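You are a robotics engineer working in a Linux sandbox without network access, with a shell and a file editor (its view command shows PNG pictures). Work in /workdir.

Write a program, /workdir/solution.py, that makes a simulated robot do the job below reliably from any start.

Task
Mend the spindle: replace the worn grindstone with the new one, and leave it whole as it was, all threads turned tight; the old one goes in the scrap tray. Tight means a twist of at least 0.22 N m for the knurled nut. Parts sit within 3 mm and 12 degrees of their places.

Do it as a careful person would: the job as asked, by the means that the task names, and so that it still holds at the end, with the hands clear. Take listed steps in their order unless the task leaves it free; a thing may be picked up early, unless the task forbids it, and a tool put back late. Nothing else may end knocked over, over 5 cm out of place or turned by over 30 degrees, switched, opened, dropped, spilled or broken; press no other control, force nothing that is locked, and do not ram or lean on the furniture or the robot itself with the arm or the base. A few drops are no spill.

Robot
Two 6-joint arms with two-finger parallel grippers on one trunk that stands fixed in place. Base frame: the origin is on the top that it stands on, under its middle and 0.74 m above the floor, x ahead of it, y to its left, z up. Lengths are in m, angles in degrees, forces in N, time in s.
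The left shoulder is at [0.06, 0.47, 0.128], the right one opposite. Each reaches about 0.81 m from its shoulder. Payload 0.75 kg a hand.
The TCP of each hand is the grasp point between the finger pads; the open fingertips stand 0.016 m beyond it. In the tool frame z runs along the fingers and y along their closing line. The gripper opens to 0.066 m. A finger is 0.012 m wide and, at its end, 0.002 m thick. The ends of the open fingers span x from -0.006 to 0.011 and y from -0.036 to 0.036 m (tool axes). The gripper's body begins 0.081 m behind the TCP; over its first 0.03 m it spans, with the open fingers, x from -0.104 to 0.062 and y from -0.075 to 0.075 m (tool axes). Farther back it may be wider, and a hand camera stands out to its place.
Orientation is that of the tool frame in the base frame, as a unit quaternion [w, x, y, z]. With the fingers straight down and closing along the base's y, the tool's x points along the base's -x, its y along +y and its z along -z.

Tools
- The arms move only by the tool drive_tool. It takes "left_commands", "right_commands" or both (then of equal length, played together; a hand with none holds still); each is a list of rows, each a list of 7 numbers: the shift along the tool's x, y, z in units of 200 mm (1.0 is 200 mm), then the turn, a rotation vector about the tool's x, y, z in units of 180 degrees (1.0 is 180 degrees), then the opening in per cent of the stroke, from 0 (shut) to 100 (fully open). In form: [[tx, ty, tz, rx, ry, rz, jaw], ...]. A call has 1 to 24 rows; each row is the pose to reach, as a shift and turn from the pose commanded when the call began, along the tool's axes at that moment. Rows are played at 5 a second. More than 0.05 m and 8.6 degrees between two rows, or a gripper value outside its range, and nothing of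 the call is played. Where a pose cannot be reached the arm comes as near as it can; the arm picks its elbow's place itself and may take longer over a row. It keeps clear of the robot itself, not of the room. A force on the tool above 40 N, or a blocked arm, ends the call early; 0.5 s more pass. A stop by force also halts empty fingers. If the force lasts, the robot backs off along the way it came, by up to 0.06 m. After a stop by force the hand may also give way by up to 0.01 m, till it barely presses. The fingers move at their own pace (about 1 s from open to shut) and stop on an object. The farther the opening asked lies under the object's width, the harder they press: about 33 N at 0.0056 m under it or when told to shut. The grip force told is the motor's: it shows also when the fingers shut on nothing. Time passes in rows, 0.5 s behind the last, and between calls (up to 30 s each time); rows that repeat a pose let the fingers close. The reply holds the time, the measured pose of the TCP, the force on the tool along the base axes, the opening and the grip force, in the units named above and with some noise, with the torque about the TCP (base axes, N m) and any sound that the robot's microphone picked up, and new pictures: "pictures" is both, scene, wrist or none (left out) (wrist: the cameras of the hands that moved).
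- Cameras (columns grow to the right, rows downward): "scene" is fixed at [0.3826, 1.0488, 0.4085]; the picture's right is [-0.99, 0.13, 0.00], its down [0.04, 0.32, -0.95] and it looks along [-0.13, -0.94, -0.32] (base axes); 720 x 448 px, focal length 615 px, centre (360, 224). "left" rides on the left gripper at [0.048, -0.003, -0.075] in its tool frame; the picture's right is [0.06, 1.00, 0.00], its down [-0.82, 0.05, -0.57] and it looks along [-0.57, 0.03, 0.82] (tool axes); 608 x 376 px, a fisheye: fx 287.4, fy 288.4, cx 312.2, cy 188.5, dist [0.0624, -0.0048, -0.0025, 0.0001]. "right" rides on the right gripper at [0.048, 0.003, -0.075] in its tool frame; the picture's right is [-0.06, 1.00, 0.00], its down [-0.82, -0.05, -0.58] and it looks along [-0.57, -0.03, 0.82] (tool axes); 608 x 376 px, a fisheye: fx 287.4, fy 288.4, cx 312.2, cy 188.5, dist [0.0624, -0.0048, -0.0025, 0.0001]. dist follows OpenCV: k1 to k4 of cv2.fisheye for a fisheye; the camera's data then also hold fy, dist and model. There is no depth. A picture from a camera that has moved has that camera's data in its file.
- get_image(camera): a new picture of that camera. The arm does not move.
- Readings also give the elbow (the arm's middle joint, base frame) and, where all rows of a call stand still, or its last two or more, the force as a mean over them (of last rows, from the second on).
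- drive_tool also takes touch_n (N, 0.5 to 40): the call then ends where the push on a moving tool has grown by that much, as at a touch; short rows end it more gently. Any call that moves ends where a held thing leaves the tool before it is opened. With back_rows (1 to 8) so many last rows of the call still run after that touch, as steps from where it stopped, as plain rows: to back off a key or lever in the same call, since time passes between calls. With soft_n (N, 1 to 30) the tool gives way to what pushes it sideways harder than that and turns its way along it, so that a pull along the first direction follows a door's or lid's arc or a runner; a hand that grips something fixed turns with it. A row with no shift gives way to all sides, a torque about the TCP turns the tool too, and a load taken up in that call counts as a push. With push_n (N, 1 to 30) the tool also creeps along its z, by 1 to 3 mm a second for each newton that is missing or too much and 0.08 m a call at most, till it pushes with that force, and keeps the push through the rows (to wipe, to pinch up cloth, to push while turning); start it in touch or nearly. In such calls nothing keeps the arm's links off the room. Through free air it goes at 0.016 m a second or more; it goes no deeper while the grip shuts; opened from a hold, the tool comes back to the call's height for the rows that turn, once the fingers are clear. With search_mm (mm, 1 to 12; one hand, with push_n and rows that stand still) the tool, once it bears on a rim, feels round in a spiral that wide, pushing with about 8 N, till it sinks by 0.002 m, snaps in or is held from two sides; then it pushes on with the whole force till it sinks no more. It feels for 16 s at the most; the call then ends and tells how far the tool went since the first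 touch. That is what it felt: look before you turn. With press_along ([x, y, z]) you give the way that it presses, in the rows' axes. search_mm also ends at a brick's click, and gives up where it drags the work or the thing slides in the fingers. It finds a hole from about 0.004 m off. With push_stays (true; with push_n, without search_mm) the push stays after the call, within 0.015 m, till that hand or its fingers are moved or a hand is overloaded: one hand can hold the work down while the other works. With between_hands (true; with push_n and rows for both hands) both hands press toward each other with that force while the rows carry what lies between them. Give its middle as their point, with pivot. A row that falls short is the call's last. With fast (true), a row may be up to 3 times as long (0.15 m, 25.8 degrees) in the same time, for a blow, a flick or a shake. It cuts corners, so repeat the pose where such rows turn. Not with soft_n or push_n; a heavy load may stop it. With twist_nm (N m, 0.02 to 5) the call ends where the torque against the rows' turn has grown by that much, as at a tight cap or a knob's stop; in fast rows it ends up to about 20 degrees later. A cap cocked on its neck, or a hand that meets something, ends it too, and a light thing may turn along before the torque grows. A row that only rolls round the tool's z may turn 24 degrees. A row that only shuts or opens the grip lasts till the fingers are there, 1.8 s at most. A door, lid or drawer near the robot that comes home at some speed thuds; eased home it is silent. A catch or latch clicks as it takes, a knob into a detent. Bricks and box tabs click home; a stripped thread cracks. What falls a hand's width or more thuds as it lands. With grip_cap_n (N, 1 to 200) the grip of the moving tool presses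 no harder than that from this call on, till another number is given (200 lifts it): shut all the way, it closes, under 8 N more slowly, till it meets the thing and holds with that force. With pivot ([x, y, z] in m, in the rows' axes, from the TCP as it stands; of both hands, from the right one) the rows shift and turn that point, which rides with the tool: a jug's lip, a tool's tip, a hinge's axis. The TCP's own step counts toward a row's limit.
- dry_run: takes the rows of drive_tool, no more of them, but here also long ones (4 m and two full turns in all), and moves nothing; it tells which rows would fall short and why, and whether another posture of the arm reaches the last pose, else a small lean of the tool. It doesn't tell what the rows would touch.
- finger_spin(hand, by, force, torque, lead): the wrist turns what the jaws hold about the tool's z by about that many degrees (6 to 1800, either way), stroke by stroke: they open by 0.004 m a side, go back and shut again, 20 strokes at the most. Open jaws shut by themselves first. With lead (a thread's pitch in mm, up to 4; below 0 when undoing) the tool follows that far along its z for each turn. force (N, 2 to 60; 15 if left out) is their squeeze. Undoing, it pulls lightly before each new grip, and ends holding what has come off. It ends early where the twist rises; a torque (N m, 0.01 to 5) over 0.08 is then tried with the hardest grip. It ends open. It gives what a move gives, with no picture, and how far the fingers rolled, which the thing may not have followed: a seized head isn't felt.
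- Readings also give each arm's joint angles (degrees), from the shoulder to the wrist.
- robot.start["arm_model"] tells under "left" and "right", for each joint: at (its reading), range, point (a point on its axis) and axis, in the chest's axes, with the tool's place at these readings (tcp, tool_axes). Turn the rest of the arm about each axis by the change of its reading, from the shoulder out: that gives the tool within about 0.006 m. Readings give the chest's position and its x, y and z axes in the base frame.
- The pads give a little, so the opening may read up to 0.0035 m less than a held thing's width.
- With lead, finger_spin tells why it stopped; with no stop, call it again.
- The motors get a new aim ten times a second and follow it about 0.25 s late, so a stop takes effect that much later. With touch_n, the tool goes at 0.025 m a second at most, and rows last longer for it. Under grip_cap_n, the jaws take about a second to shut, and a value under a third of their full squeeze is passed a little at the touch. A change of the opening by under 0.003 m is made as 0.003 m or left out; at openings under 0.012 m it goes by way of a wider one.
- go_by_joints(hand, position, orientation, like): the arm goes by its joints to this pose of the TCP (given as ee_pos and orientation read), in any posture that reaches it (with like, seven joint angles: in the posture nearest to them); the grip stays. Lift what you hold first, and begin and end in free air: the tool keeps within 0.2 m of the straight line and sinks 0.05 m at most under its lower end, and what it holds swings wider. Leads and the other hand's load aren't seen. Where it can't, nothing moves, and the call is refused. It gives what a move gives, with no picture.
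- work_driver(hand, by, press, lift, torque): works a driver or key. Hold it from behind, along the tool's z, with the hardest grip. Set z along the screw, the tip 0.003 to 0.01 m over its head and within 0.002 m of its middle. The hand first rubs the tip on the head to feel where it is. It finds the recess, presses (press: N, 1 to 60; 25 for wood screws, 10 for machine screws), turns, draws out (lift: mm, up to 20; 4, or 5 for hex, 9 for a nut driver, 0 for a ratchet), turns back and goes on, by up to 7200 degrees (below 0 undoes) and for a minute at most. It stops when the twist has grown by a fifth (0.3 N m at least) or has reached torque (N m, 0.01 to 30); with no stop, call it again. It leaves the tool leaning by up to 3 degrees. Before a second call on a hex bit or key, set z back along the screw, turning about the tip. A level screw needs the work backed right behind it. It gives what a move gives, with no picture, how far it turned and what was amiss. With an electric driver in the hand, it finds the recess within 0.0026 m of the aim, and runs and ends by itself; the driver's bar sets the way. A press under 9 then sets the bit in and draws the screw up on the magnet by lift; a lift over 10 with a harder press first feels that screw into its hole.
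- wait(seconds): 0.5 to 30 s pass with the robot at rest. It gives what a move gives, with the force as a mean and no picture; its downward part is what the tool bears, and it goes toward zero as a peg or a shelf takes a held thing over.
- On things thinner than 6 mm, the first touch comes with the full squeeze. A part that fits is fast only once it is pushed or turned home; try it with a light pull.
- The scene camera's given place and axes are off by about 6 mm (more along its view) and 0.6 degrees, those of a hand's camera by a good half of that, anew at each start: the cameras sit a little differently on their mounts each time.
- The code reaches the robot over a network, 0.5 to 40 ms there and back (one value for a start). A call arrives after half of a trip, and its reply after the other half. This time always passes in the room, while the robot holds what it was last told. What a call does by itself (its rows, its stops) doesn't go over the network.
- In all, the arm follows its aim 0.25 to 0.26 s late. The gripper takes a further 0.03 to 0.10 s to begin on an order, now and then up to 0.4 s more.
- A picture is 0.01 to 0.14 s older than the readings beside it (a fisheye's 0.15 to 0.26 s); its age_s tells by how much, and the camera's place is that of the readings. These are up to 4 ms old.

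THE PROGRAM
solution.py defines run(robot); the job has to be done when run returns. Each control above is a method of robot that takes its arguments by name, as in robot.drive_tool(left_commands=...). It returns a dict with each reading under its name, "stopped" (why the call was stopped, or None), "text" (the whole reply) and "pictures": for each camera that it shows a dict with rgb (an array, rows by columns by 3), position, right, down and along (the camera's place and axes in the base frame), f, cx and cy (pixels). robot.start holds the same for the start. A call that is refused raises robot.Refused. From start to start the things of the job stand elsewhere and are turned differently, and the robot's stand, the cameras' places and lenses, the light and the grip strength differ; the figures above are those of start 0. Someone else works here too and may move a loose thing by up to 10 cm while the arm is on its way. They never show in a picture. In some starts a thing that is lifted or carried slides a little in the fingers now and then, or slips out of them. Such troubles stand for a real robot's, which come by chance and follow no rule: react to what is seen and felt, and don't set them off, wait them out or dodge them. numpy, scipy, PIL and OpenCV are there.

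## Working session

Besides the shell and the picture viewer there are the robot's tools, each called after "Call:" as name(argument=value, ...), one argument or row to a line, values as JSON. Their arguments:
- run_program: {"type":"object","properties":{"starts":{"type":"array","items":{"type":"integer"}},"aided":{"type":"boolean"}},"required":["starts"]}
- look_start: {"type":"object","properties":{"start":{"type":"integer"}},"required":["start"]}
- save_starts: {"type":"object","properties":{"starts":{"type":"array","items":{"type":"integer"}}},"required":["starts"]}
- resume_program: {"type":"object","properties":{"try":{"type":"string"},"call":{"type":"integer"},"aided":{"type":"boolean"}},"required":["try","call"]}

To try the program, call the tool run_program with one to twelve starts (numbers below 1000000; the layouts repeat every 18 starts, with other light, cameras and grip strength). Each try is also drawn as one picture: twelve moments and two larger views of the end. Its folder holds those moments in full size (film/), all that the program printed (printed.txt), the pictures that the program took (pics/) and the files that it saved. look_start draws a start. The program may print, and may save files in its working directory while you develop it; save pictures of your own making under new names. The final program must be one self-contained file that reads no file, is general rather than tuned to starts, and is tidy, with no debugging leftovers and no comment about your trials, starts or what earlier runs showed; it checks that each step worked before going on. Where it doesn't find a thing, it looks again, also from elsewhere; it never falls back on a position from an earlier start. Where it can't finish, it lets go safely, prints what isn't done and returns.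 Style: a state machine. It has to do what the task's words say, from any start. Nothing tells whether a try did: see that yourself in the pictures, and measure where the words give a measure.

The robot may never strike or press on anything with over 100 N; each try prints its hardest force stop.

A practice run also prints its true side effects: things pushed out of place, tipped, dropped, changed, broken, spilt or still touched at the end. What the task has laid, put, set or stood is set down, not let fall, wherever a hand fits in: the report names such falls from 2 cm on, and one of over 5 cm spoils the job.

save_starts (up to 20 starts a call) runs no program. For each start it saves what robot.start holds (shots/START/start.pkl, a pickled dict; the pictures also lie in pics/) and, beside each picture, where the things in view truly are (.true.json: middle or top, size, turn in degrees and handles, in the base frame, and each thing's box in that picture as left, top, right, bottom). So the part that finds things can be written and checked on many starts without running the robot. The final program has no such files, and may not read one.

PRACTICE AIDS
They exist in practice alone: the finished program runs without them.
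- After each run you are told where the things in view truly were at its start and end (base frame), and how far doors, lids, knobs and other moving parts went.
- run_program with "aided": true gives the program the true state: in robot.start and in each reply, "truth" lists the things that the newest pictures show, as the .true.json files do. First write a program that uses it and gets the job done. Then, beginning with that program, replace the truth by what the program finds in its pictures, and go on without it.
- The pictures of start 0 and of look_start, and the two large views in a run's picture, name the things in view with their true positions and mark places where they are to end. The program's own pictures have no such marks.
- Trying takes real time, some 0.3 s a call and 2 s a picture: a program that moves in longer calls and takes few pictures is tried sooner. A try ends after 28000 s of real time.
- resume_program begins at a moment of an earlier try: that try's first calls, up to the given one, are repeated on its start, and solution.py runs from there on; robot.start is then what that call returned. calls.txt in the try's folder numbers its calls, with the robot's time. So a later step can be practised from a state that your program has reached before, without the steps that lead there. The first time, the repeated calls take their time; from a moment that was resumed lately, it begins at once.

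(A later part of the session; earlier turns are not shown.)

```bash
cd /workdir; cat dev/src/e_room.py dev/src/d_arm.py
```

```text
# --------------------------------------------------------------------------------------- room

LINK_RADIUS = 0.035
STOREY = 0.01                       # the step in which heights of ways are tried
BERTH = 0.028                       # the gap that is kept on the way
CLEAR_HEIGHT = SHAFT_TOP + 0.021    # of a carried part's foot over the spindle


@dataclass
class Block:
    """An obstacle: an upright box with rounded corners, or a wedge with its ridge along x."""
    pose: np.ndarray
    radius: float
    top: float
    half: tuple = (0, 0)
    ridge: float = None         # where the wedge is highest, along y

    def gap(self, x, y, z):
        (cos, sin, _), (x0, y0, z0) = self.pose[:3, 0].tolist(), self.pose[:3, 3].tolist()
        x, y, z = x - x0, y - y0, z - z0
        wide, deep = x, y
        if any(self.half):
            x, y = cos * x + sin * y, cos * y - sin * x
            wide, deep = np.maximum(abs(x) - self.half[0], 0), np.maximum(abs(y) - self.half[1], 0)
        gap = np.maximum(np.sqrt(wide * wide + deep * deep) - self.radius, z - self.top)
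        for side in (-1, 1) if self.ridge else ():
            run, rise = self.half[1] - side * self.ridge, self.top
            beyond = (side * rise * (y - self.ridge) + run * (z - rise)) / np.hypot(run, rise)
            gap = np.maximum(gap, beyond - self.radius)
        return gap

    def hull(self, margin):
        rings = [circle(self.radius + margin, z, 12, corner)[:, :3]
                 for corner in CORNERS * self.half for z in (0, min(self.top, 0.2))]
        return apply(self.pose, np.vstack(rings))


def part_blocks(part):
    if not part.tumbled:
        return [Block(part.pose, radius, top) for radius, _, top in part.tiers]
    level = upright(part.middle * [1, 1, 0], heading(part.tumble[:3, 2]))
    points = apply(inverse(level) @ part.tumble, part.hull())
    return [Block(level, 0, points[:, 2].max(), abs(points[:, :2]).max(axis=0))]


def hand_spheres(opening):
    """Middles (in the tool frame) and radii of spheres that cover the hand, the wrist last."""
    fingers = [(PAD_MIDDLE, side * (opening / 2 + out), z, radius) for side in (-1, 1)
               for out, z, radius in ((0.002, 0.01, 0.006), (0.007, -0.008, 0.01),
                                      (0.012, -0.03, 0.017), (0.018, -0.06, 0.026))]
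    body = [(x, y, -0.101, 0.022) for x in (-0.085, -0.02, 0.045) for y in (-0.056, 0, 0.056)]
    back = [(x, y, -0.15, 0.04) for x in (-0.065, 0.035) for y in (-0.035, 0.035)]
    hand = np.array(fingers + body + back + [(0.06, 0, -0.085, 0.028), (0, 0, -WRIST_TO_TCP, 0.05)])
    return hand[:, :3], hand[:, 3]


def arm_spheres(arm, q, opening):
    """Middles and radii of spheres that cover the hand and the arm."""
    middles, radii = hand_spheres(opening)
    middles = apply(pose_of(arm.shoulder, q), middles)
    wrist, elbow = middles[..., -1:, :], elbow_of(arm.shoulder, q)[..., None, :]
    links = (elbow + np.c_[[0, 0.25, 0.5, 0.75]] * (wrist - elbow),
             elbow + np.c_[[0.2, 0.4]] * (arm.shoulder - elbow))
    return np.concatenate([middles, *links], axis=-2), np.r_[radii, [LINK_RADIUS] * 6]


def releases(part, hold):
    """Poses over the origin in which a part that is held askew can be let go, and their costs.

    It is to fall on its foot from there, or else to rest on its rim or head for another grip."""
    leans = wrapped(lean_of(inverse(hold)) + np.arange(0, 360, 2.5))
    leans = leans[abs(leans) < 84]
    poses = hand_pose(np.zeros(3), 0, leans) @ hold
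    poses = part.grounded(upright(-poses[:, :3, 3] - part.height / 2 * poses[:, :3, 2]) @ poses)
    middles, radii = hand_spheres(part.opening)
    spare = (apply(poses @ inverse(hold), middles)[..., 2] - radii)[:, radii > 0.02].min(axis=1)
    tilt = tilt_of(poses)
    costs = np.where(tilt < part.topple, 3 * (tilt / part.topple) ** 2, np.inf)
    for rest, cost in ((90, 6), (180, 25)) if part.flat else ():
        costs = np.minimum(costs, cost + ((tilt - rest) / 4) ** 2)
    return poses, np.where(spare > 0.004, costs + (leans / 45) ** 2, np.inf)


class Room:
    """What is known to stand on the table, and how the arms keep clear of it."""

    def __init__(self, arms, parts):
        self.arms, self.parts = arms, parts
        self.spindle = self.tray = self.leaflet = None
        self.ground = LEAFLET_TOP - 0.01    # the hands stay above this till the leaflet is placed
        self.spots = np.zeros((0, 3))       # on bare table

    def stack(self):
        return [part for part in self.parts if part.place == 'spindle']

    def seat(self, part):
        return self.spindle[:3, 3] + part.seat * UP

    def place_leaflet(self, pose):
        ridge, self.ground = LEAFLET_TOP / LEAFLET_SLOPE - LEAFLET_HALF[1], 0
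        if pose is not None:
            self.leaflet = Block(pose, 0.005, LEAFLET_TOP, LEAFLET_HALF, ridge)

    def blocks(self, ignoring=()):
        blocks = [Block(np.eye(4), 0.05, 1.0)]
        for arm in self.arms:
            base = upright(arm.shoulder * [1, 1, 0])
            blocks += [Block(base, 0.1, 0.02), Block(base, 0.075, 0.18)]
        if self.spindle is not None:
            blocks += [Block(self.spindle, 0, PLATE_TOP - 0.003, PLATE_HALF),
                       Block(self.spindle, COLUMN_RADIUS, COLUMN_TOP),
                       Block(self.spindle, 0.008, SHAFT_TOP),
                       Block(self.spindle @ upright([*REST_MIDDLE, 0]), 0, REST_TOP, REST_HALF)]
        if self.tray is not None and 'tray' not in ignoring:
            blocks.append(Block(self.tray, 0, TRAY_RIM, TRAY_HALF))
        if self.leaflet is not None:
            blocks.append(self.leaflet)
        for part in self.parts:
            if part.place not in ('hand', 'lost') and part not in ignoring:
                blocks += part_blocks(part)
        return blocks

    def gaps(self, points, ignoring=()):
        x, y, z = np.moveaxis(points, -1, 0).astype(np.float32, order='C')
        return np.min([block.gap(x, y, z) for block in self.blocks(ignoring)], axis=0)

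    def arm_gaps(self, arm, q, opening, ignoring=()):
        middles, radii = arm_spheres(arm, q + arm.offsets, opening)
        lost = [max(part.height, part.width) for part in self.parts if part.place == 'lost']
        ground = np.where(radii == LINK_RADIUS, 0, max([self.ground] + lost))
        over_ground = middles[..., 2] + 0.005 - ground
        return np.minimum(self.gaps(middles, ignoring), over_ground) - radii, radii

    def cost(self, arm, poses, opening=FULL_OPENING, ignoring=()):
        """How awkward tool poses are; infinite where the arm cannot take them."""
        q = arm.joints_for(poses)
        leeway, cost = arm.leeway(q), np.full(poses.shape[:-2], np.inf)
        within = leeway > 1.4
        gaps, radii = self.arm_gaps(arm, q[within], opening, ignoring)
        cramped = (np.maximum(1 - gaps / np.minimum(2 * radii, 0.04), 0) ** 2).sum(axis=-1)
        cost[within] = np.where(gaps.min(axis=-1) > 0, cramped, np.inf)
        return cost + np.maximum(1 - leeway / 6, 0) ** 2 + 0.3 * (q[..., 5] / np.pi) ** 2

    def beneath(self, part, foot):
        """A part, and the things that the fingers have to come near to hold it at a place."""
        things = [part]
        if distance(foot, self.spindle[:3, 3]) < 0.02:
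            things += self.stack()
        if distance(foot, self.tray[:3, 3]) < TRAY_HALF[1]:
            things.append('tray')
        return things

    def handling_cost(self, arm, part, poses, foot):
        """The cost of holding a part that stands at `foot`, and of lifting it from there."""
        ignoring, lean = self.beneath(part, foot), lean_of(poses)
        return ((lean / np.where(lean < 0, 12, 22)) ** 2
                + self.cost(arm, poses, part.opening, ignoring)
                + self.cost(arm, raised(poses, CLEAR_HEIGHT - foot[2]), part.width, ignoring))

    def righting_cost(self, arm, part, grips):
        """The cost of grips on a part that has tumbled, and of standing it up afterward."""
        ignoring = self.beneath(part, part.middle)
        later = [releases(part, inverse(grip) @ part.pose)[1].min() for grip in grips[:, 0]]
        sloping, lean = np.degrees(np.arcsin(grips[..., 2, 1])), lean_of(grips)
        return (np.c_[later] + (sloping / 10) ** 2 + np.where(lean < 43, (lean / 45) ** 2, np.inf)
                + self.cost(arm, grips, FULL_OPENING, ignoring)
                + self.cost(arm, part.approach(grips), FULL_OPENING, ignoring))

    def clearance(self, arm, q):
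        """The least gap that the arm and its load keep, for each set of joint angles."""
        gap = self.arm_gaps(arm, q, arm.read('width'))[0].min(axis=-1)
        if arm.load:
            points = apply(pose_of(arm.shoulder, q + arm.offsets) @ arm.hold, arm.load.hull())
            gap = np.minimum(gap, np.minimum(self.gaps(points), points[..., 2]).min(axis=-1))
        return gap

    def kept_low(self, arm, across, first, last):
        """A way across, sunk as far as there is room, from `first` to `last` storeys below it."""
        drops = STOREY * np.arange(max(first, last) + 1)
        q = arm.joints_for(raised(pose_of(arm.shoulder, across + arm.offsets), -drops[:, None]))
        free = (self.clearance(arm, q[1:]) > BERTH) & (arm.leeway(q[1:]) > 1)
        depth = np.r_[first, np.cumprod(free, axis=0).sum(axis=0)[1:-1], last]
        levels = np.r_[first, np.minimum(depth[:-1], depth[1:]), last]
        return np.vstack([q[np.linspace(a, b, abs(b - a) + 1, dtype=int), k]
                          for k, (a, b) in enumerate(zip(levels, levels[1:]))])

    def travel(self, arm, pose):
        """Take an arm up as far as needed, across, and down to a pose.  A load is kept low.

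        Where the arm cannot rise enough at the ends, the shoulder arches the way across."""
        columns, routes, enough = [], [], 0.018 if arm.load else BERTH
        for end in (arm.pose(), pose):
            q = arm.joints_for(raised(end, np.arange(0, 0.4, STOREY)))
            leeway = arm.leeway(q)
            columns.append((end[2, 3], q[np.cumsum(leeway < min(0.8, leeway[0] - 0.1)) == 0]))
        for arch, level in product((0, 0.2, 0.45), np.arange(0, 0.42, STOREY)):
            up, down = (q[:1 + max(0, round((level - z) / STOREY))] for z, q in columns)
            across = np.linspace(up[-1], down[-1], 40)
            across[:, 1] -= arch * np.sin(np.linspace(0, np.pi, 40))
            gap = self.clearance(arm, across).min()
            routes.append((min(gap, enough) - 0.02 * (level + arch), gap, up, across, down))
            if gap > enough:
                break
        _, gap, up, across, down = max(routes, key=lambda route: route[0])
        if gap < 0.004:
            raise Setback(f'the {arm.side} arm finds no free way')
        if arm.load:
            arm.follow(self.kept_low(arm, across, len(up) - 1, len(down) - 1), pace=0.022, rest=2)
            return
        if len(up) > 1:
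            arm.follow(up[1:], pace=0.02)
        arm.follow(np.r_[across[1:], down[::-1]], rest=2)


# ---------------------------------------------------------------------------------------- arm

ROW_TURN = 8.0                  # the most that a plain row may turn
SWING_INWARD = 76.7             # farther toward the middle, the arm would meet the trunk
ELBOW_RANGE = (12, 140)         # short of the stretched arm, and of the hand meeting the shoulder
SNUG = 0.15                     # N m: more twist than friction alone gives
PLAY = np.radians([0.3, 0.7, 0.75, 0.25, 0.4, 0.15])    # lost motion where a joint reverses


class Arm:
    """One arm.  Its poses are true ones: the readings corrected by the learnt joint offsets."""

    def __init__(self, robot, side):
        self.robot, self.side, self.reading = robot, side, robot.start
        self.sign = 1 if side == 'left' else -1
        model = robot.start['arm_model'][side]
        self.shoulder = np.add(robot.start['chest position'], model['point'][1])
        self.limits = np.radians(np.delete(model['range'], 2, axis=0))
        self.limits[0] = np.sort(self.sign * np.radians([-SWING_INWARD, 100]))
        self.limits[2] = ELBOW_BEND + np.radians(ELBOW_RANGE)
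        self.rest_pose = hand_pose([0.3, 0.42 * self.sign, 0.325], 0, 0)
        self.given_mount = inverse(self.read_pose()) @ camera_pose(robot.start['pictures'][side])
        self.mount = self.given_mount
        self.tint = camera_tint(robot.start['pictures'][side])
        self.offsets = np.zeros(6)
        self.aim = self.read_joints()
        self.slack = np.zeros(6)    # where each joint's aim stands within its play
        self.opening = FULL_OPENING
        self.load = None            # the part in the hand
        self.hold = np.eye(4)       # and its pose in the tool frame

    def read(self, name):
        return self.reading[f'{self.side}_{name}']

    def read_pose(self):
        w, x, y, z = self.read('orientation')
        return frame(Rotation.from_quat([x, y, z, w]).as_matrix(), np.array(self.read('ee_pos')))

    def read_joints(self):
        return joints_of(self.shoulder, self.read_pose())

    def pose(self):
        return pose_of(self.shoulder, self.read_joints() + self.offsets)

    def height(self):
        return self.pose()[2, 3]

    def load_pose(self):
        return self.pose() @ self.hold

    def joints_for(self, pose):
        return joints_of(self.shoulder, pose) - self.offsets

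    def leeway(self, q):
        """Degrees to the nearest joint limit."""
        return np.degrees(np.minimum(q - self.limits[:, 0], self.limits[:, 1] - q).min(axis=-1))

    def drive(self, aims, **options):
        """Play a row for each set of joint aims.  Returns whether a twist or a hole ended it."""
        poses = pose_of(self.shoulder, np.asarray(aims))
        while len(poses):
            base = inverse(pose_of(self.shoulder, self.aim))
            steps = np.array([step_of(base @ pose) for pose in poses[:24]])
            steps = steps[np.cumsum(np.linalg.norm(steps[:, :3], axis=1) > 2.8) == 0]
            rows = np.c_[steps[:, 3:] / 0.2, steps[:, :3] / np.pi,
                         np.full(len(steps), 100 * self.opening / FULL_OPENING)]
            options[f'{self.side}_commands'] = rows.tolist()
            self.reading = self.robot.drive_tool(**options)
            end, poses = poses[len(steps) - 1], poses[len(steps):]
            stop, miss = self.reading['stopped'], np.linalg.norm((self.read_pose() - end)[:3, 3])
            if not stop and 'out of reach' in self.reading['text'] and miss > 0.025:
                stop = 'out of reach'
            if stop:
                self.aim, self.slack = self.read_joints(), np.zeros(6)
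                if 'torque grew' in stop or 'it sank' in stop:
                    return True
                raise Setback(f'the {self.side} arm did not get there: {stop}')
            self.aim = joints_of(self.shoulder, end)
        return False

    def follow(self, path, pace=0.035, turn=ROW_TURN, rest=0, **options):
        """Make the joints read as a path says, by `pace` metres and `turn` degrees a row.

        The aims lead by as much as the joints trail now, and take up the play at reversals."""
        trail, corners = self.aim - self.slack - self.read_joints(), [self.aim]
        for q, change in zip(path, np.diff(np.vstack([self.read_joints(), path]), axis=0)):
            moves = abs(change) > np.radians(0.08)
            self.slack = np.where(moves, np.sign(change) * PLAY / 2, self.slack)
            corners.append(q + trail + self.slack)
        fine = np.linspace(corners[:-1], corners[1:], 12, axis=1).reshape(-1, 6)
        poses = pose_of(self.shoulder, fine)
        shifts = np.linalg.norm(np.diff(poses[:, :3, 3], axis=0), axis=1)
        turns = angle_between(poses[:-1], poses[1:])
        time = np.r_[0, np.cumsum(np.maximum(shifts / pace, turns / turn) + 1e-9)]
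        moments = np.linspace(0, time[-1], int(np.ceil(time[-1])) + 1)[1:]
        rows = np.array([np.interp(moments, time, joint) for joint in fine.T]).T
        if turn > ROW_TURN:
            options['fast'] = True
        return self.drive(np.r_[rows, np.tile(rows[-1], (rest, 1))], **options)

    def move(self, rise, degrees=0.0, axis=np.zeros(3), **options):
        """Raise the tool, and turn it about the vertical through the point `axis`."""
        count = int(max(abs(rise) / 0.01, abs(degrees) / 8)) + 1
        share = np.arange(1, count + 1) / count
        change = upright(axis + np.outer(share, rise * UP), share * degrees) @ upright(-axis)
        path = self.joints_for(change @ self.pose())
        if self.leeway(path).min() < min(0, self.leeway(self.read_joints()) - 0.5):
            raise Setback(f'the {self.side} arm is at the end of its reach')
        return self.follow(path, **options)

    def steer(self, pose):
        """One step toward a pose nearby."""
        self.follow([0.2 * self.read_joints() + 0.8 * self.joints_for(pose)], pace=0.01)

    def settle(self, pose):
        """Come down to a pose from just above it, till the tool is well centred there."""
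        for attempt in range(5):
            for height in (0.01, 0.004, -0.001):
                self.steer(raised(pose, height))
            if distance(self.pose()[:3, 3], pose[:3, 3]) < 0.0007 + 0.0002 * attempt:
                return

    def push(self):
        """The upward force on the tool."""
        return self.read('wrist_force')[2]

    def sink(self, pose, depth):
        """One step down, staying over a pose."""
        self.steer(raised(pose, self.height() - pose[2, 3] - depth))

    def lower(self, pose, push=5.0):
        """Go on down to a pose in short steps.  Returns whether something holds the tool up.

        That shows as a rise of the force by about `push`, or by less if the step falls short."""
        forces = [1.5]
        for _ in range(60):
            height, aim = self.height(), self.aim
            step = min(height - pose[2, 3] + 0.0005, 0.005)
            if step < 0.0017:
                break
            self.sink(pose, step)
            share = np.clip((height - self.height()) / (0.8 * step), 0, 1)
            if self.push() - max(np.median(forces), 1) > push * (0.6 + share):
                self.drive([aim + share * (self.aim - aim)])
                return True
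            forces.append(self.push())
        return False

    def feel_for_hole(self):
        """Rub the load round on what holds it up.  Returns whether it sank in."""
        height, down = self.height(), -self.read_pose()[2, :3]
        self.drive([self.aim] * 2, push_n=7, search_mm=3, press_along=down.tolist())
        return height - self.height() > 0.003

    def press(self, pose, force):
        """Press down at a pose and ease off again.  Returns whether a snap was heard."""
        aim, slack, snapped = self.aim, self.slack, False
        for _ in range(25):
            self.sink(pose, 0.0025 if self.push() < force - 10 else 0.0017)
            snapped = 'snap' in str(self.reading.get('heard'))
            if snapped or self.push() > force:
                break
        self.drive([aim])
        self.slack = slack
        return snapped

    def drag(self, way):
        """Draw the load along the table in a light grip, so that it swivels over its rim."""
        shifts = np.outer([0, 0.028], way * [1, 1, 0]) - np.outer([0.007, 0.011], UP)
        self.follow(self.joints_for(upright(shifts) @ self.pose()), pace=0.005, grip_cap_n=10)
        self.drive([self.aim], grip_cap_n=200)

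    def wring(self, torque):
        """Roll the wrist on till a torque is met or the fingers slip.  Returns the most it met."""
        roll, twists = np.radians([0, 0, 0, 0, 0, 1.2]), [0]
        while max(twists) < torque and len(twists) < 26 and np.sum(np.greater(twists, SNUG)) < 6:
            self.drive([self.aim + roll])
            twists.append(-np.dot(self.read('ft_torque'), self.read_pose()[:3, 2]))
        self.drive([self.aim - roll])
        return max(twists)

    def comes_up(self, pull):
        """Pull lightly at what the fingers grip, and ease off again if it stays."""
        aim, slack, height = self.aim, self.slack, self.height()
        for _ in range(5):
            self.move(0.003)
            if self.height() - height > 0.0035:
                return True
            if -self.push() > pull:
                break
        self.drive([aim])
        self.slack = slack
        return False

    def set_fingers(self, opening):
        self.opening = opening
        self.drive([self.aim] * 2)

    def grips(self, part):
        return self.opening == 0 and any(-0.006 < self.read('width') - 2 * radius < 0.0025
                                         for radius, _, _ in part.tiers)

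    def place_photo(self, photo):
        photo.pose = pose_of(self.shoulder, photo.joints + self.offsets) @ self.mount
        return photo

    def photo_of(self, picture):
        photo = Photo(picture, self.mount, self.tint)
        mask_fingers(photo, self.read('width'))
        photo.joints = joints_of(self.shoulder, camera_pose(picture) @ inverse(self.given_mount))
        return self.place_photo(photo)

    def picture(self):
        return self.robot.get_image(camera=self.side)['pictures'][self.side]

    def photo(self):
        return self.photo_of(self.picture())

    def fit_mount(self, pictures):
        """Find how the camera sits on the hand from the outline of the open fingers."""
        brightest = np.max([picture['rgb'] for picture in pictures], axis=0)
        photo = Photo(dict(pictures[0], rgb=brightest), self.given_mount)
        fit = align(photo, finger_outline(), np.eye(4), spread(0.25, 0.003), 28, pieces=2)
        if fit.quality() < 0.7:
            raise Setback(f'the {self.side} camera does not show the fingertips')
        self.mount = inverse(fit.pose) @ self.given_mount


class Calibration:
    """Kalman filter for the arms' joint offsets and the spindle's pose, fed with its pictures."""

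    def __init__(self, arms, guard):
        self.arms, self.guard = arms, guard
        self.state = np.zeros(15)
        self.cov = np.diag(np.r_[np.radians([0.8, 0.8, 1, 2, 2, 3.5] * 2), 0.04, 0.04, 0.2] ** 2)
        self.last_joints = {}

    def spindle(self, state=None):
        x, y, yaw = (self.state if state is None else state)[12:]
        return upright([x, y, 0], np.degrees(yaw))

    def learn(self, arm, photo, near):
        """Take in a photo that may show the guarded spindle near a point.  Returns if it did."""
        guesses = part_guesses(arm.place_photo(photo), self.guard, near, 0.09, 1)
        if not guesses or guesses[0][0] < 0.15:
            return False
        guess = plate_guess(photo, guesses[0][1][:3, 3] * [1, 1, 0])
        if not self.last_joints:
            self.state[12:] = *guess[:2, 3], np.radians(heading(guess[:3, 0]))
        own = 6 * self.arms.index(arm) + np.arange(6)
        cov = self.cov.copy()
        moved = np.linalg.norm(photo.joints - self.last_joints.get(arm, photo.joints))
        cov[own, own] += np.radians(0.02 + 0.15 * moved) ** 2

        def seen(state):
            camera = pose_of(arm.shoulder, photo.joints + state[own]) @ arm.mount
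            return inverse(camera) @ self.spindle(state)

        slope = np.array([step_of(inverse(seen(self.state)) @ seen(self.state + d)) / 1e-5
                          for d in 1e-5 * np.eye(15)]).T
        prior = slope @ cov @ slope.T + spread(0.05, 0.0002)
        pose = self.spindle()
        start = min((step_of(inverse(pose) @ guess @ upright(np.zeros(3), yaw))
                     for yaw in (0, 180)), key=np.linalg.norm)
        outline = spindle_outline(photo, pose @ nudge(start), self.guard)
        fit = align(photo, outline, pose, prior, search=10, start=start)
        if fit.quality() < 0.55 or fit.match.sum() < 80:
            return False
        gain = cov @ slope.T @ np.linalg.inv(prior)
        self.state = self.state + gain @ fit.step
        self.cov = cov - gain @ (prior - fit.cov) @ gain.T
        self.last_joints[arm] = photo.joints
        for k, each in enumerate(self.arms):
            each.offsets = self.state[6 * k:6 * k + 6]
        return True
```

```bash
cd /workdir; cat dev/src/c_things.py
```

```text
# ------------------------------------------------------------------- the things and their looks

FINGERTIP = 0.016               # beyond the TCP
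PAD_MIDDLE = 0.0025             # along the tool's x
FINGER_HALF = 0.005
FULL_OPENING = 0.066
YAWS, LEANS = np.arange(-180, 180, 10), np.arange(-20, 41, 5)   # of the hand
STANDING = 10                   # up to this tilt a part counts as upright
CORNERS = np.array([[-1, -1], [1, -1], [1, 1], [-1, 1]])
PLATE_HALF, PLATE_TOP = np.array([0.0788, 0.0636]), 0.012
SCREW_PLACE = np.array([0.0664, 0.0513])
REST_MIDDLE, REST_HALF, REST_TOP = np.array([0, -0.0465]), np.array([0.0132, 0.0115]), 0.063
COLUMN_RADIUS, COLUMN_TOP = 0.027, 0.061    # the stone lies on it
SHAFT_RADIUS, SHAFT_TOP = 0.006, 0.1115
GUARD_GAP = 59                  # half the angle of its open side
TRAY_HALF, TRAY_RIM, TRAY_FLOOR = np.array([0.065, 0.055]), 0.022, 0.004
LEAFLET_HALF, LEAFLET_TOP, LEAFLET_SLOPE = np.array([0.21, 0.0965]), 0.265, 2.0


@dataclass(eq=False)
class Part:
    """A round part of the spindle.  Its own frame has the origin in the middle of its foot."""
    name: str
    tiers: tuple                # radius, bottom and top of its cylinders, from the foot up
    rings: tuple                # radius and height of the circles that show from above,
    steps: tuple                # of those that show only on the near side,
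    under: tuple                # and of those that show from other sides
    colour: tuple               # colour of its top, and the radius and height at which it shows
    surfaces: tuple             # what tells its tiers from the table however it lies
    bite: float                 # how far the fingertips go below its top
    opening: float              # of the fingers, before they shut on it
    seat: float                 # height of its foot on the spindle
    tilts: tuple                # at which it may come to rest after a fall
    topple: float = 50.0        # from a smaller tilt it falls back on its foot
    faintest: float = 0.22      # the least score of its rings in a photo
    place: str = 'spindle'      # or 'table', 'hand', 'tray', 'lost'
    foot: np.ndarray = field(default_factory=lambda: np.zeros(3))
    yaw: float = 0.0            # the guard is open toward its -y
    tumble: np.ndarray = None   # its whole pose, where it does not stand upright
    home: np.ndarray = None     # the pose in which it, or the worn stone, sat on the spindle
    stance: np.ndarray = None   # and the pose of the hand that held it there
    relays: int = 0             # how often it was set down for a new grip
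    tried: tuple = ()           # the grips with which taking it has failed

    @property
    def radius(self):
        return max(self.tiers)[0]

    @property
    def height(self):
        return self.tiers[-1][2]

    @property
    def width(self):
        return 2 * self.tiers[-1][0]

    @property
    def flat(self):
        return self.height < self.radius

    @property
    def tumbled(self):
        return self.tumble is not None

    @property
    def pose(self):
        return self.tumble if self.tumbled else upright(self.foot, self.yaw)

    @property
    def middle(self):
        return apply(self.pose, [self.height / 2 * UP])[0]

    @property
    def relay_cost(self):
        """What it costs to set it down for a new grip, against the awkwardness of poses."""
        return 8.0 * (1 + 2 * self.relays)

    def put(self, pose):
        """Note the pose in which it has been found or left."""
        self.foot, self.yaw = pose[:3, 3], heading(pose[:3, 0])
        self.tumble = pose if tilt_of(pose) > STANDING else None

    def outline(self, circles=()):
        circles += self.rings + self.steps
        return np.vstack([circle(radius, z, 16 + int(1500 * radius)) for radius, z in circles])

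    def edges(self, eye):
        """All of its outline that shows from a point of its own frame."""
        edges = [self.outline(self.under)]
        for radius, bottom, top in self.tiers:
            cosine = radius / distance(eye, [0, 0])
            for side in (-1, 1) if cosine < 0.7 else ():
                angle = np.radians(heading(eye)) + side * np.arccos(cosine)
                x, y = radius * np.cos(angle), radius * np.sin(angle)
                edges.append(segment([x, y, bottom], [x, y, top], int((top - bottom) / 0.003) + 1))
        return unhidden(np.vstack(edges), eye, self.tiers)

    def hull(self):
        """Points on the rims of its cylinders."""
        return np.vstack([circle(r, z, 16)[:, :3] for r, *ends in self.tiers for z in ends])

    def grounded(self, poses):
        """Poses raised or lowered till it touches the table."""
        return raised(poses, -apply(poses, self.hull())[..., 2].min(axis=-1))

    def rests(self, point, tilt, step):
        """Poses in which it rests at a tilt over a point, for headings `step` degrees apart."""
        poses = tipped(np.zeros(3), np.arange(0, 360, step if tilt % 180 else 360), tilt)
        return upright(point) @ self.grounded(poses @ upright(-self.height / 2 * UP))

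    def grip(self, foot, yaw, lean, bite=None):
        """The tool pose in which the middle of the pads meets it, where it stands upright."""
        tilt = np.radians(lean)
        depth = ((bite or self.bite) - FINGER_HALF * abs(np.sin(tilt))) / 2
        beyond = depth / np.maximum(np.cos(tilt), 0.5)
        pad = np.multiply.outer(FINGERTIP - beyond, UP) + [PAD_MIDDLE, 0, 0]
        return hand_pose(foot + np.multiply.outer(self.height - depth, UP), yaw, lean, pad)

    def over(self, grip):
        """The tool pose from which the fingers come straight down to a grip."""
        return raised(grip, 0.025 if self.tumbled else self.bite + 0.006)

    def approach(self, grip):
        """The tool pose from which it is first seen on the way to a grip."""
        if self.tumbled:
            return self.over(grip) @ upright(-0.04 * UP)
        return raised(self.over(grip), 0.04)

    def tumbled_grips(self):
        """Tool poses for taking it by its higher end, indexed [lean, yaw]."""
        leans = np.c_[span(90 if self.flat else 80, 5)]
        if tilt_of(self.pose) < 105:
            return self.pose @ self.grip(np.zeros(3), YAWS, leans)
        over = tipped(self.height * UP, 0, 180)
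        return self.pose @ over @ self.grip(np.zeros(3), YAWS, leans, self.height - 0.003)


def spindle_parts():
    """The stack from the bottom up, and the new stone."""
    circles = (0.029, 0.0201, 0.0067)
    stone = dict(tiers=((0.029, 0, 0.025),), rings=tuple((r, 0.025) for r in circles), steps=(),
                 under=tuple((r, 0) for r in circles), bite=0.018, opening=FULL_OPENING,
                 seat=COLUMN_TOP, tilts=(0, 20, 45, 65, 90))
    return (Part('worn stone', colour=None, surfaces=('speckled',), faintest=0.12, **stone),
            Part('flange', tiers=((0.02, 0, 0.0047), (0.0135, 0.0047, 0.014)),
                 rings=((0.02, 0.0045), (0.0135, 0.0133), (0.0066, 0.014)),
                 steps=((0.0135, 0.0057),), under=((0.02, 0), (0.0066, 0)), colour=None,
                 surfaces=(), bite=0.007, opening=0.036, seat=0.086,
                 tilts=(0, 25, 50, 130, 155, 180), topple=60),
            Part('nut', tiers=((0.012, 0, 0.0035), (0.0167, 0.0035, 0.014)),
                 rings=((0.0167, 0.014), (0.0063, 0.014)), steps=(),
                 under=((0.0167, 0.0035), (0.012, 0.0035), (0.012, 0), (0.0063, 0)),
                 colour=('yellow', 0.012, 0.014), surfaces=('yellow', 'yellow'), bite=0.01,
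                 opening=0.048, seat=0.1, tilts=(0, 25, 50, 90, 130, 155, 180)),
            Part('guard', tiers=((0.038, 0, 0.112), (0.013, 0.112, 0.135)),
                 rings=((0.0385, 0.1112), (0.013, 0.1336)), steps=((0.013, 0.1172),),
                 under=((0.038, 0),), colour=('red', 0.028, 0.115), surfaces=('red', 'black'),
                 bite=0.0145, opening=0.048, seat=PLATE_TOP, tilts=(0, 25, 50, 68, 80, 90), topple=8),
            Part('new stone', colour=('blue', 0.015, 0.025), surfaces=('pink',), place='lost',
                 **stone))


def finger_corners(width, side):
    """Corners of a finger's end in the tool frame, from its back round the tip to its pad."""
    y = width / 2 + 0.0003
    return np.array([[0.013, y + 0.008, -0.005], [0.0081, y + 0.0016, FINGERTIP],
                     [0.0081, y, FINGERTIP], [-0.002, y, FINGERTIP],
                     [-0.0055, y, -0.005]]) * [1, side, 1]


def finger_outline():
    edges = []
    for side in (-1, 1):
        corners = finger_corners(FULL_OPENING, side)[::side]
        for a, b in (corners[0:2], corners[3:5], corners[1:3] if side < 0 else corners[2:4]):
            edges.append(segment(a + (b - a) / 10, b - (b - a) / 10, 14, contrast=1))
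    return np.vstack(edges)


def mask_fingers(photo, width):
    """Mark the fingers in a photo whose pose is given in the tool frame."""
    height, breadth = photo.free.shape
    for side in (-1, 1):
        corners = finger_corners(width, side)
        corners[[0, 4]] += 2 * (corners[[0, 4]] - corners[[1, 3]])
        edge = photo.pixels(corners)
        border = 0 if side < 0 else breadth
        shape = np.int32(np.r_[edge, [[edge[4, 0], height], [border, height],
                                      [border, min(edge[0, 1], edge[1, 1] + 15)]]])
        cv2.fillPoly(photo.free, [shape], 0)
        cv2.polylines(photo.free, [shape], True, 0, 7)


def mask_part(photo, part, pose):
    shape = cv2.convexHull(np.int32(photo.pixels(apply(pose, part.hull()))))
    cv2.fillPoly(photo.free, [shape], 0)
    cv2.polylines(photo.free, [shape], True, 0, 15)


def unhidden(outline, eye, tiers):
    """The points of an outline that no cylinder (radius, bottom, top) on its axis hides."""
    points = outline[:, :3]
    sight = eye - points
    nearest = -(points * sight)[:, :2].sum(axis=1) / (sight[:, :2] ** 2).sum(axis=1)
    hidden, own = np.zeros(len(points), bool), distance(points, [0, 0])
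    for radius, bottom, top in tiers:
        levels = np.c_[[bottom + 0.0015, top - 0.0015]]
        enter, leave = np.sort((levels - points[:, 2]) / sight[:, 2], axis=0)
        share = np.clip(nearest, np.maximum(enter, 0), leave)
        passing = distance(points + share[:, None] * sight, [0, 0])
        hidden |= (leave > 0) & (passing < np.clip(own - 1e-5, radius - 1e-5, radius + 0.001))
    return outline[~hidden]


def ring_map(photo, points, cell, radii):
    """How well circles of these radii round each point of a level grid lie on edges."""
    pixels = photo.pixels(points)
    across, down = slopes(blur(sample(photo.rgb, pixels), 0.9))
    floor = (2 * photo.grain) ** 2
    weight = photo.shows(pixels) / ((across ** 2 + down ** 2).sum(axis=2) + floor)
    directions = ((across + 1j * down) ** 2).sum(axis=2) * weight
    maps = []
    for radius in radii:
        x, y, _ = np.moveaxis(grid(*[span(radius + 3 * cell, cell)] * 2), -1, 0)
        band = np.exp(-0.5 * ((np.hypot(x, y) - radius) / max(0.7 * cell, 0.02 * radius)) ** 2)
        kernel = np.complex64(band / band.sum() * np.exp(-2j * np.arctan2(y, x)))
        maps.append(fftconvolve(directions, kernel, 'same').real)
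    return maps


def shows_colour(photo, part, poses):
    """Share of the visible top that has the part's colour, or none if the part has none."""
    name, radius, height = part.colour or (None, 0.8 * part.rings[1][0], part.height)
    pixels = photo.pixels(apply(poses, circle(radius, height, 16)[:, :3]))
    rgb, shown = sample(photo.rgb, pixels), photo.shows(pixels)
    if name:
        share = colour_share(rgb, name)
    else:
        share = np.min([1 - colour_share(rgb, other) for other in ('red', 'blue')], axis=0)
    return (share * shown).sum(axis=-1) / np.maximum(shown.sum(axis=-1), 8)


def part_guesses(photo, part, near, reach, count=4):
    """Likely poses of a part that stands at the height of `near`, the best first."""
    cell = np.clip(photo.pixel_size(near + part.height * UP), 0.0006, 0.0014)
    offsets = span(reach + part.radius, cell)
    feet = grid(offsets, offsets) + near
    maps = []
    for height in {z for _, z in part.rings}:
        maps += ring_map(photo, feet + height * UP, cell, [r for r, z in part.rings if z == height])
    score = np.exp(np.log(np.maximum(maps, 0.03)).mean(axis=0)).astype(np.float32)
    peaks = (score == cv2.dilate(score, np.ones((9, 9)))) & (score > 0.07)
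    peaks &= distance(feet, near) <= reach
    if not peaks.any():
        return []
    poses = upright(feet[peaks])
    score = score[peaks] * shows_colour(photo, part, poses)
    return [(score[k], poses[k]) for k in np.argsort(-score)[:count] if score[k] > 0.05]


def fit_part(photo, part, pose, cov, search=0):
    """Refine the pose of a part, with `cov` for its top.  Returns it and a quality up to 1."""
    shaft = ((SHAFT_RADIUS, 0, SHAFT_TOP - pose[2, 3]),) if part.place == 'spindle' else ()
    outline = unhidden(part.outline(), photo.eye(pose), part.tiers + shaft)
    outline[:, 2] -= part.height
    top = upright(part.height * UP)
    fit = align(photo, outline, pose @ top, cov, search)
    pose = fit.pose @ inverse(top)
    radii = np.linalg.norm(outline[:, :2], axis=1)
    weakest = min(fit.quality(np.isclose(radii, radius)) for radius, _ in part.rings)
    colour = min(1, 2 * shows_colour(photo, part, pose[None])[0])
    return pose, colour * min(1, 2 * fit.shown.mean()) * (2 * fit.quality() + weakest) / 3


def surface_map(photo, surface):
    """1 where a photo shows a kind of surface, -1 where not, and 0 where it shows nothing."""
    grey = photo.rgb.mean(axis=2)
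    if surface == 'speckled':
        high, low = (morphed(grey, way, 9) for way in (cv2.MORPH_CLOSE, cv2.MORPH_OPEN))
        share = np.clip(((high - low) / (high + 10) - 0.08) / 0.12, 0, 1) * photo.free
    elif surface == 'black':
        share = np.clip((0.6 - grey / np.median(grey)) / 0.15, 0, 1)
        share -= colour_share(photo.rgb, 'red') * (share - 0.5)
    else:
        colours = ('pink', 'blue') if surface == 'pink' else (surface,)
        share = np.max([colour_share(blur(photo.rgb, 1.2), colour) for colour in colours], axis=0)
    share = morphed(morphed(share, cv2.MORPH_CLOSE, 9), cv2.MORPH_OPEN, 7)
    return (2 * share - 1) * photo.free


def covering(photo, part, pose, point, cell, windows):
    """Shift a pose till its silhouette covers most of maps of the level round a point.

    There is a map for each of the part's tiers.  Returns the cover and the pose."""
    eye, size, play = photo.pose[:3, 3], len(windows[0]), 14
    sight = apply(pose, part.hull()) - eye
    shadow = eye + sight * (point - eye)[2] / sight[:, 2:]
    corners = np.int32(np.round((shadow - shadow.mean(axis=0))[:, :2] / cell)) + size // 2 - play
    cover = 0
    for window, rims in zip(windows, np.split(corners, len(part.tiers))):
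        shape = np.zeros((size - 2 * play,) * 2, np.float32)
        cv2.fillConvexPoly(shape, cv2.convexHull(rims), 1)
        cover = cover + cv2.matchTemplate(window, shape, cv2.TM_CCORR)
    _, best, _, (x, y) = cv2.minMaxLoc(cover)
    shift = point - shadow.mean(axis=0) + cell * np.array([x - play, y - play, 0])
    return best, upright(shift) @ pose


def patch_guesses(photo, part, near, reach):
    """Poses in which a part would cover a patch of its surface, at each of its likely tilts."""
    size = np.cbrt(part.radius ** 2 * part.height)
    cell, half = size / 16, int(28 + 12 * part.height / size)
    points = grid(*[span(reach + half * cell, cell)] * 2, 0.7 * part.radius) + near
    maps = [sample(surface_map(photo, surface), photo.pixels(points), cv2.BORDER_CONSTANT)
            for surface in part.surfaces]
    patches = blur(np.maximum(maps[0], 0), 10) - blur(np.maximum(maps[0], 0), 24)
    patches[distance(points, near) > reach] = 0
    peaks = np.argwhere((patches == cv2.dilate(patches, np.ones((25, 25)))) & (patches > 0.15))
    for y, x in sorted(peaks.tolist(), key=lambda peak: -patches[tuple(peak)])[:3]:
        windows = [cv2.getRectSubPix(each, (2 * half + 1,) * 2, (x, y)) for each in maps]
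        for tilt in part.tilts:
            rests = part.rests(points[y, x] - 0.7 * part.radius * UP, tilt, 10)
            found = [covering(photo, part, pose, points[y, x], cell, windows) for pose in rests]
            covers = np.array([cover for cover, _ in found])
            opposite = np.cos(2 * np.pi * (np.arange(len(found)) - covers.argmax()) / len(found)) < 0
            for k in {covers.argmax(), np.argmax(covers * opposite)}:
                if covers[k] > 100:
                    yield found[k][1]


def fit_lying(photos, part, pose, cov, search=8):
    """Refine any pose of a part in some photos.  Returns it, a quality, and a weight of proof."""
    middle, fits = upright(part.height / 2 * UP), []
    for photo in photos * 2:
        outline = part.edges(photo.eye(pose))
        outline[:, 2] -= part.height / 2
        fits.append(align(photo, outline, pose @ middle, cov, search))
        pose = fits[-1].pose @ inverse(middle)
        if len(photos) > 1:
            cov = fits[-1].cov + spread([1.5, 1.5, 0.1], 0.003)
    match, shown = (np.concatenate(values) for values in
                    zip(*[(fit.match, fit.shown) for fit in fits[len(photos):]]))
    quality = match.sum() / max(shown.sum(), 0.7 * len(shown))
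    return pose, quality, match.sum() - 0.4 * shown.sum()


def find_lying(photos, part, near, reach):
    """Fits of a part that may lie any way up at the height of `near`, the best first."""
    tilts = [tilt for tilt in part.tilts if tilt == 0 or (part.flat and abs(tilt - 90) > 35)]
    guesses = []
    for photo in photos:
        for _, pose in part_guesses(photo, part, near, reach, 2):
            guesses += [rest for tilt in tilts for rest in part.rests(pose[:3, 3], tilt, 90)]
        if part.surfaces:
            guesses += patch_guesses(photo, part, near, reach)
    fits = [fit_lying(photos, part, pose, spread([7, 7, 0.1], 0.005)) for pose in guesses]
    return sorted(fits, key=lambda fit: -fit[2])


def guard_fit(photo, guard, foot, yaws):
    """For each yaw: how well the guard's open side then agrees with the red of its wall."""
    wall = np.array([circle(guard.radius, z, 240)[:, :3] for z in (0.012, 0.024, 0.036)])
    sight = photo.pose[:2, 3] - foot[:2] - wall[0, :, :2]
    facing = (sight * wall[0, :, :2]).sum(axis=1) / np.linalg.norm(sight, axis=1) / guard.radius
    pixels = photo.pixels(wall + foot)
    red = (2 * sample(colour_share(photo.rgb, 'red'), pixels) - 1) * photo.shows(pixels)
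    is_open = abs(wrapped(heading(wall[0]) - np.c_[yaws] + 90)) < GUARD_GAP
    return np.where(is_open, -0.5, 0.5) @ (red.mean(axis=0) * np.maximum(facing - 0.2, 0))


def sides(corners, count):
    """The outlines of a polygon's sides, short of its corners."""
    ends = zip(corners, np.roll(corners, -1, axis=0))
    return [segment(a + (b - a) / 16, b - (b - a) / 16, count) for a, b in ends]


def spindle_outline(photo, pose, guard):
    """What a camera sees of the edges of the spindle's plate and its guard."""
    eye = photo.eye(pose)
    edges = [circle(0.0045, 0.0135, 12, screw, contrast=1) for screw in SCREW_PLACE * CORNERS]
    edges += [side for side in sides(np.c_[PLATE_HALF * CORNERS, np.full(4, PLATE_TOP)], 24)
              if np.cross(side[0, 3:6], eye - side[0, :3])[2] > -0.0035]
    edges.append(guard.outline() + [0, 0, guard.seat, 0, 0, 0, 0])
    return unhidden(np.vstack(edges), eye, np.add(guard.tiers, [0, 0, guard.seat]))


def plate_guess(photo, axis):
    """The pose of the plate, but for half a turn, from the place of its axis."""
    cell = 0.0015
    offsets = span(0.125, cell)
    pixels = photo.pixels(grid(offsets, offsets, PLATE_TOP) + axis)
    shown = photo.shows(pixels)
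    grey = np.log(sample(photo.rgb, pixels).mean(axis=2) + 20)
    spots = np.clip(blur(grey, 5) - blur(grey, 1.5), 0, 0.4) * shown
    edges = [blur(np.tanh(abs(slope) * 30) * shown, 1) for slope in slopes(blur(grey, 1))]
    shifts = grid(span(0.012, cell), span(0.012, cell)).reshape(-1, 3)
    screws, corners = (np.c_[half * CORNERS, np.zeros(4)] for half in (SCREW_PLACE, PLATE_HALF))
    rim = np.vstack(sides(corners, 12))
    best = (-1, None)
    for yaw in range(0, 180, 2):
        poses = upright(shifts, yaw)
        at_screws, at_rim = (apply(poses, p[:, :3])[..., :2] / cell + len(offsets) // 2
                             for p in (screws, rim))
        way = abs(rim[:, 3:6] @ poses[0, :3, :3].T)
        on_edge = sample(edges[0], at_rim) * way[:, 1] + sample(edges[1], at_rim) * way[:, 0]
        score = sample(spots, at_screws).sum(axis=1) + on_edge.mean(axis=1)
        if score.max() > best[0]:
            best = score.max(), upright(axis + shifts[score.argmax()], yaw)
    return best[1]


def find_tray(photo, near, reach):
    """The tray's pose, and the share of it that was seen."""
    cell = 0.002 + reach / 150
    offsets = span(reach + 0.09, cell)
    points = grid(offsets + near[0], offsets + near[1], TRAY_RIM - 0.004)
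    pixels = photo.pixels(points)
    yellow = sample(colour_share(photo.rgb, 'yellow'), pixels)
    evidence = (2 * yellow - 1) * photo.shows(pixels)
    patch = grid(span(0.09, cell), span(0.09, cell))
    aside = 0.1 * distance(points, near) + (distance(points, near) > reach)
    best = (None, -1)
    for yaw in range(0, 180, 6):
        inside = (abs(patch @ about(2, np.radians(yaw)))[..., :2] < TRAY_HALF).all(axis=2)
        score = fftconvolve(evidence, np.float32(inside / inside.sum()), 'same')
        k = np.unravel_index(np.argmax(score - aside), score.shape)
        if score[k] > best[1]:
            best = upright(points[k] * [1, 1, 0], yaw), score[k]
    return best


def print_map(photo, known):
    """1 where a photo shows print on bright paper, -1 where not, 0 over the known things."""
    shown = photo.free.copy()
    for points in known:
        cv2.fillPoly(shown, [cv2.convexHull(np.int32(photo.pixels(points)))], 0)
    grey = photo.rgb.mean(axis=2)
    bright = 0.6 * np.percentile(grey[shown > 0], 75)
    ink = False
    for size, contrast in ((13, 0.07), (95, 0.3)):
        paper = np.float32(morphed(np.uint8(grey * shown), cv2.MORPH_CLOSE, size))
        ink |= (paper - grey > contrast * paper + 2 * photo.grain) & (paper > bright)
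    filled = morphed(morphed(np.uint8(ink * shown), cv2.MORPH_CLOSE, 45), cv2.MORPH_OPEN, 9)
    return blur((2.0 * filled - 1) * shown, 2)


def find_leaflet(photos, spindle, known):
    """The pose of the leaflet's stand, which faces the spindle; None where none is near."""
    (half, depth), top = LEAFLET_HALF, LEAFLET_TOP
    x, z, _ = grid(np.linspace(0.015 - half, half - 0.015, 13),
                   np.linspace(0.012, top - 0.012, 8)).reshape(-1, 3).T
    face = np.c_[x, z / LEAFLET_SLOPE - depth, z]
    around = np.r_[face[:13] - [0, 0.015, 0.012], face[::13] - [0.025, 0, 0],
                   face[12::13] + [0.025, 0, 0]]
    points = np.r_[face, around]
    weights = np.r_[np.ones(len(face)), -np.ones(len(around))] / len(face)
    maps = [print_map(photo, known) for photo in photos]

    def scores(poses):
        total, placed = np.zeros(len(poses)), apply(poses, points)
        for photo, printed in zip(photos, maps):
            eye = photo.eye(poses) - face.mean(axis=0)
            facing = np.clip(eye @ [0, -LEAFLET_SLOPE, 1] / np.linalg.norm(eye, axis=1), 0, 1)
            seen = sample(printed, photo.pixels(placed), cv2.BORDER_CONSTANT)
            total += facing * (seen @ weights)
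        return total

    places = grid(span(0.6, 0.025), span(0.6, 0.025)).reshape(-1, 3)
    places = places[abs(distance(places, [0, 0]) - 0.38) < 0.22]
    poses = np.vstack([upright(places + spindle, heading(places) - 90 + turn)
                       for turn in span(48, 12)])
    for step in (0.012, 0.005):
        best = poses[np.argmax(scores(poses))]
        shifts = grid(span(3 * step, step), span(3 * step, step)).reshape(-1, 3)
        poses = best @ np.vstack([upright(shifts, turn) for turn in span(900 * step, 300 * step)])
    score = scores(poses)
    return poses[np.argmax(score)] if score.max() > 0.3 else None


def bare_table(photos, spindle, points):
    """Which points of a grid some photo shows to be plain table top, like that at the spindle."""
    bare = np.zeros(points.shape[:2], bool)
    for photo in photos:
        pixels = photo.pixels(points)
        shade = np.log(blur(sample(photo.rgb, pixels), 0.8) + 10)
        plain = photo.shows(pixels) & (np.hypot(*slopes(shade)).max(axis=2) < 0.035)
        plain &= distance(points, photo.pose[:3, 3]) < 1.5 * photo.pose[2, 3]
        near = plain & (abs(distance(points, spindle) - 0.14) < 0.04)
        if near.sum() > 100:
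            change = shade - np.median(shade[near], axis=0)
            alike = (np.ptp(change, axis=2) < 0.05) & (abs(change.mean(axis=2)) < 0.3)
            bare |= plain & alike
    return bare
```

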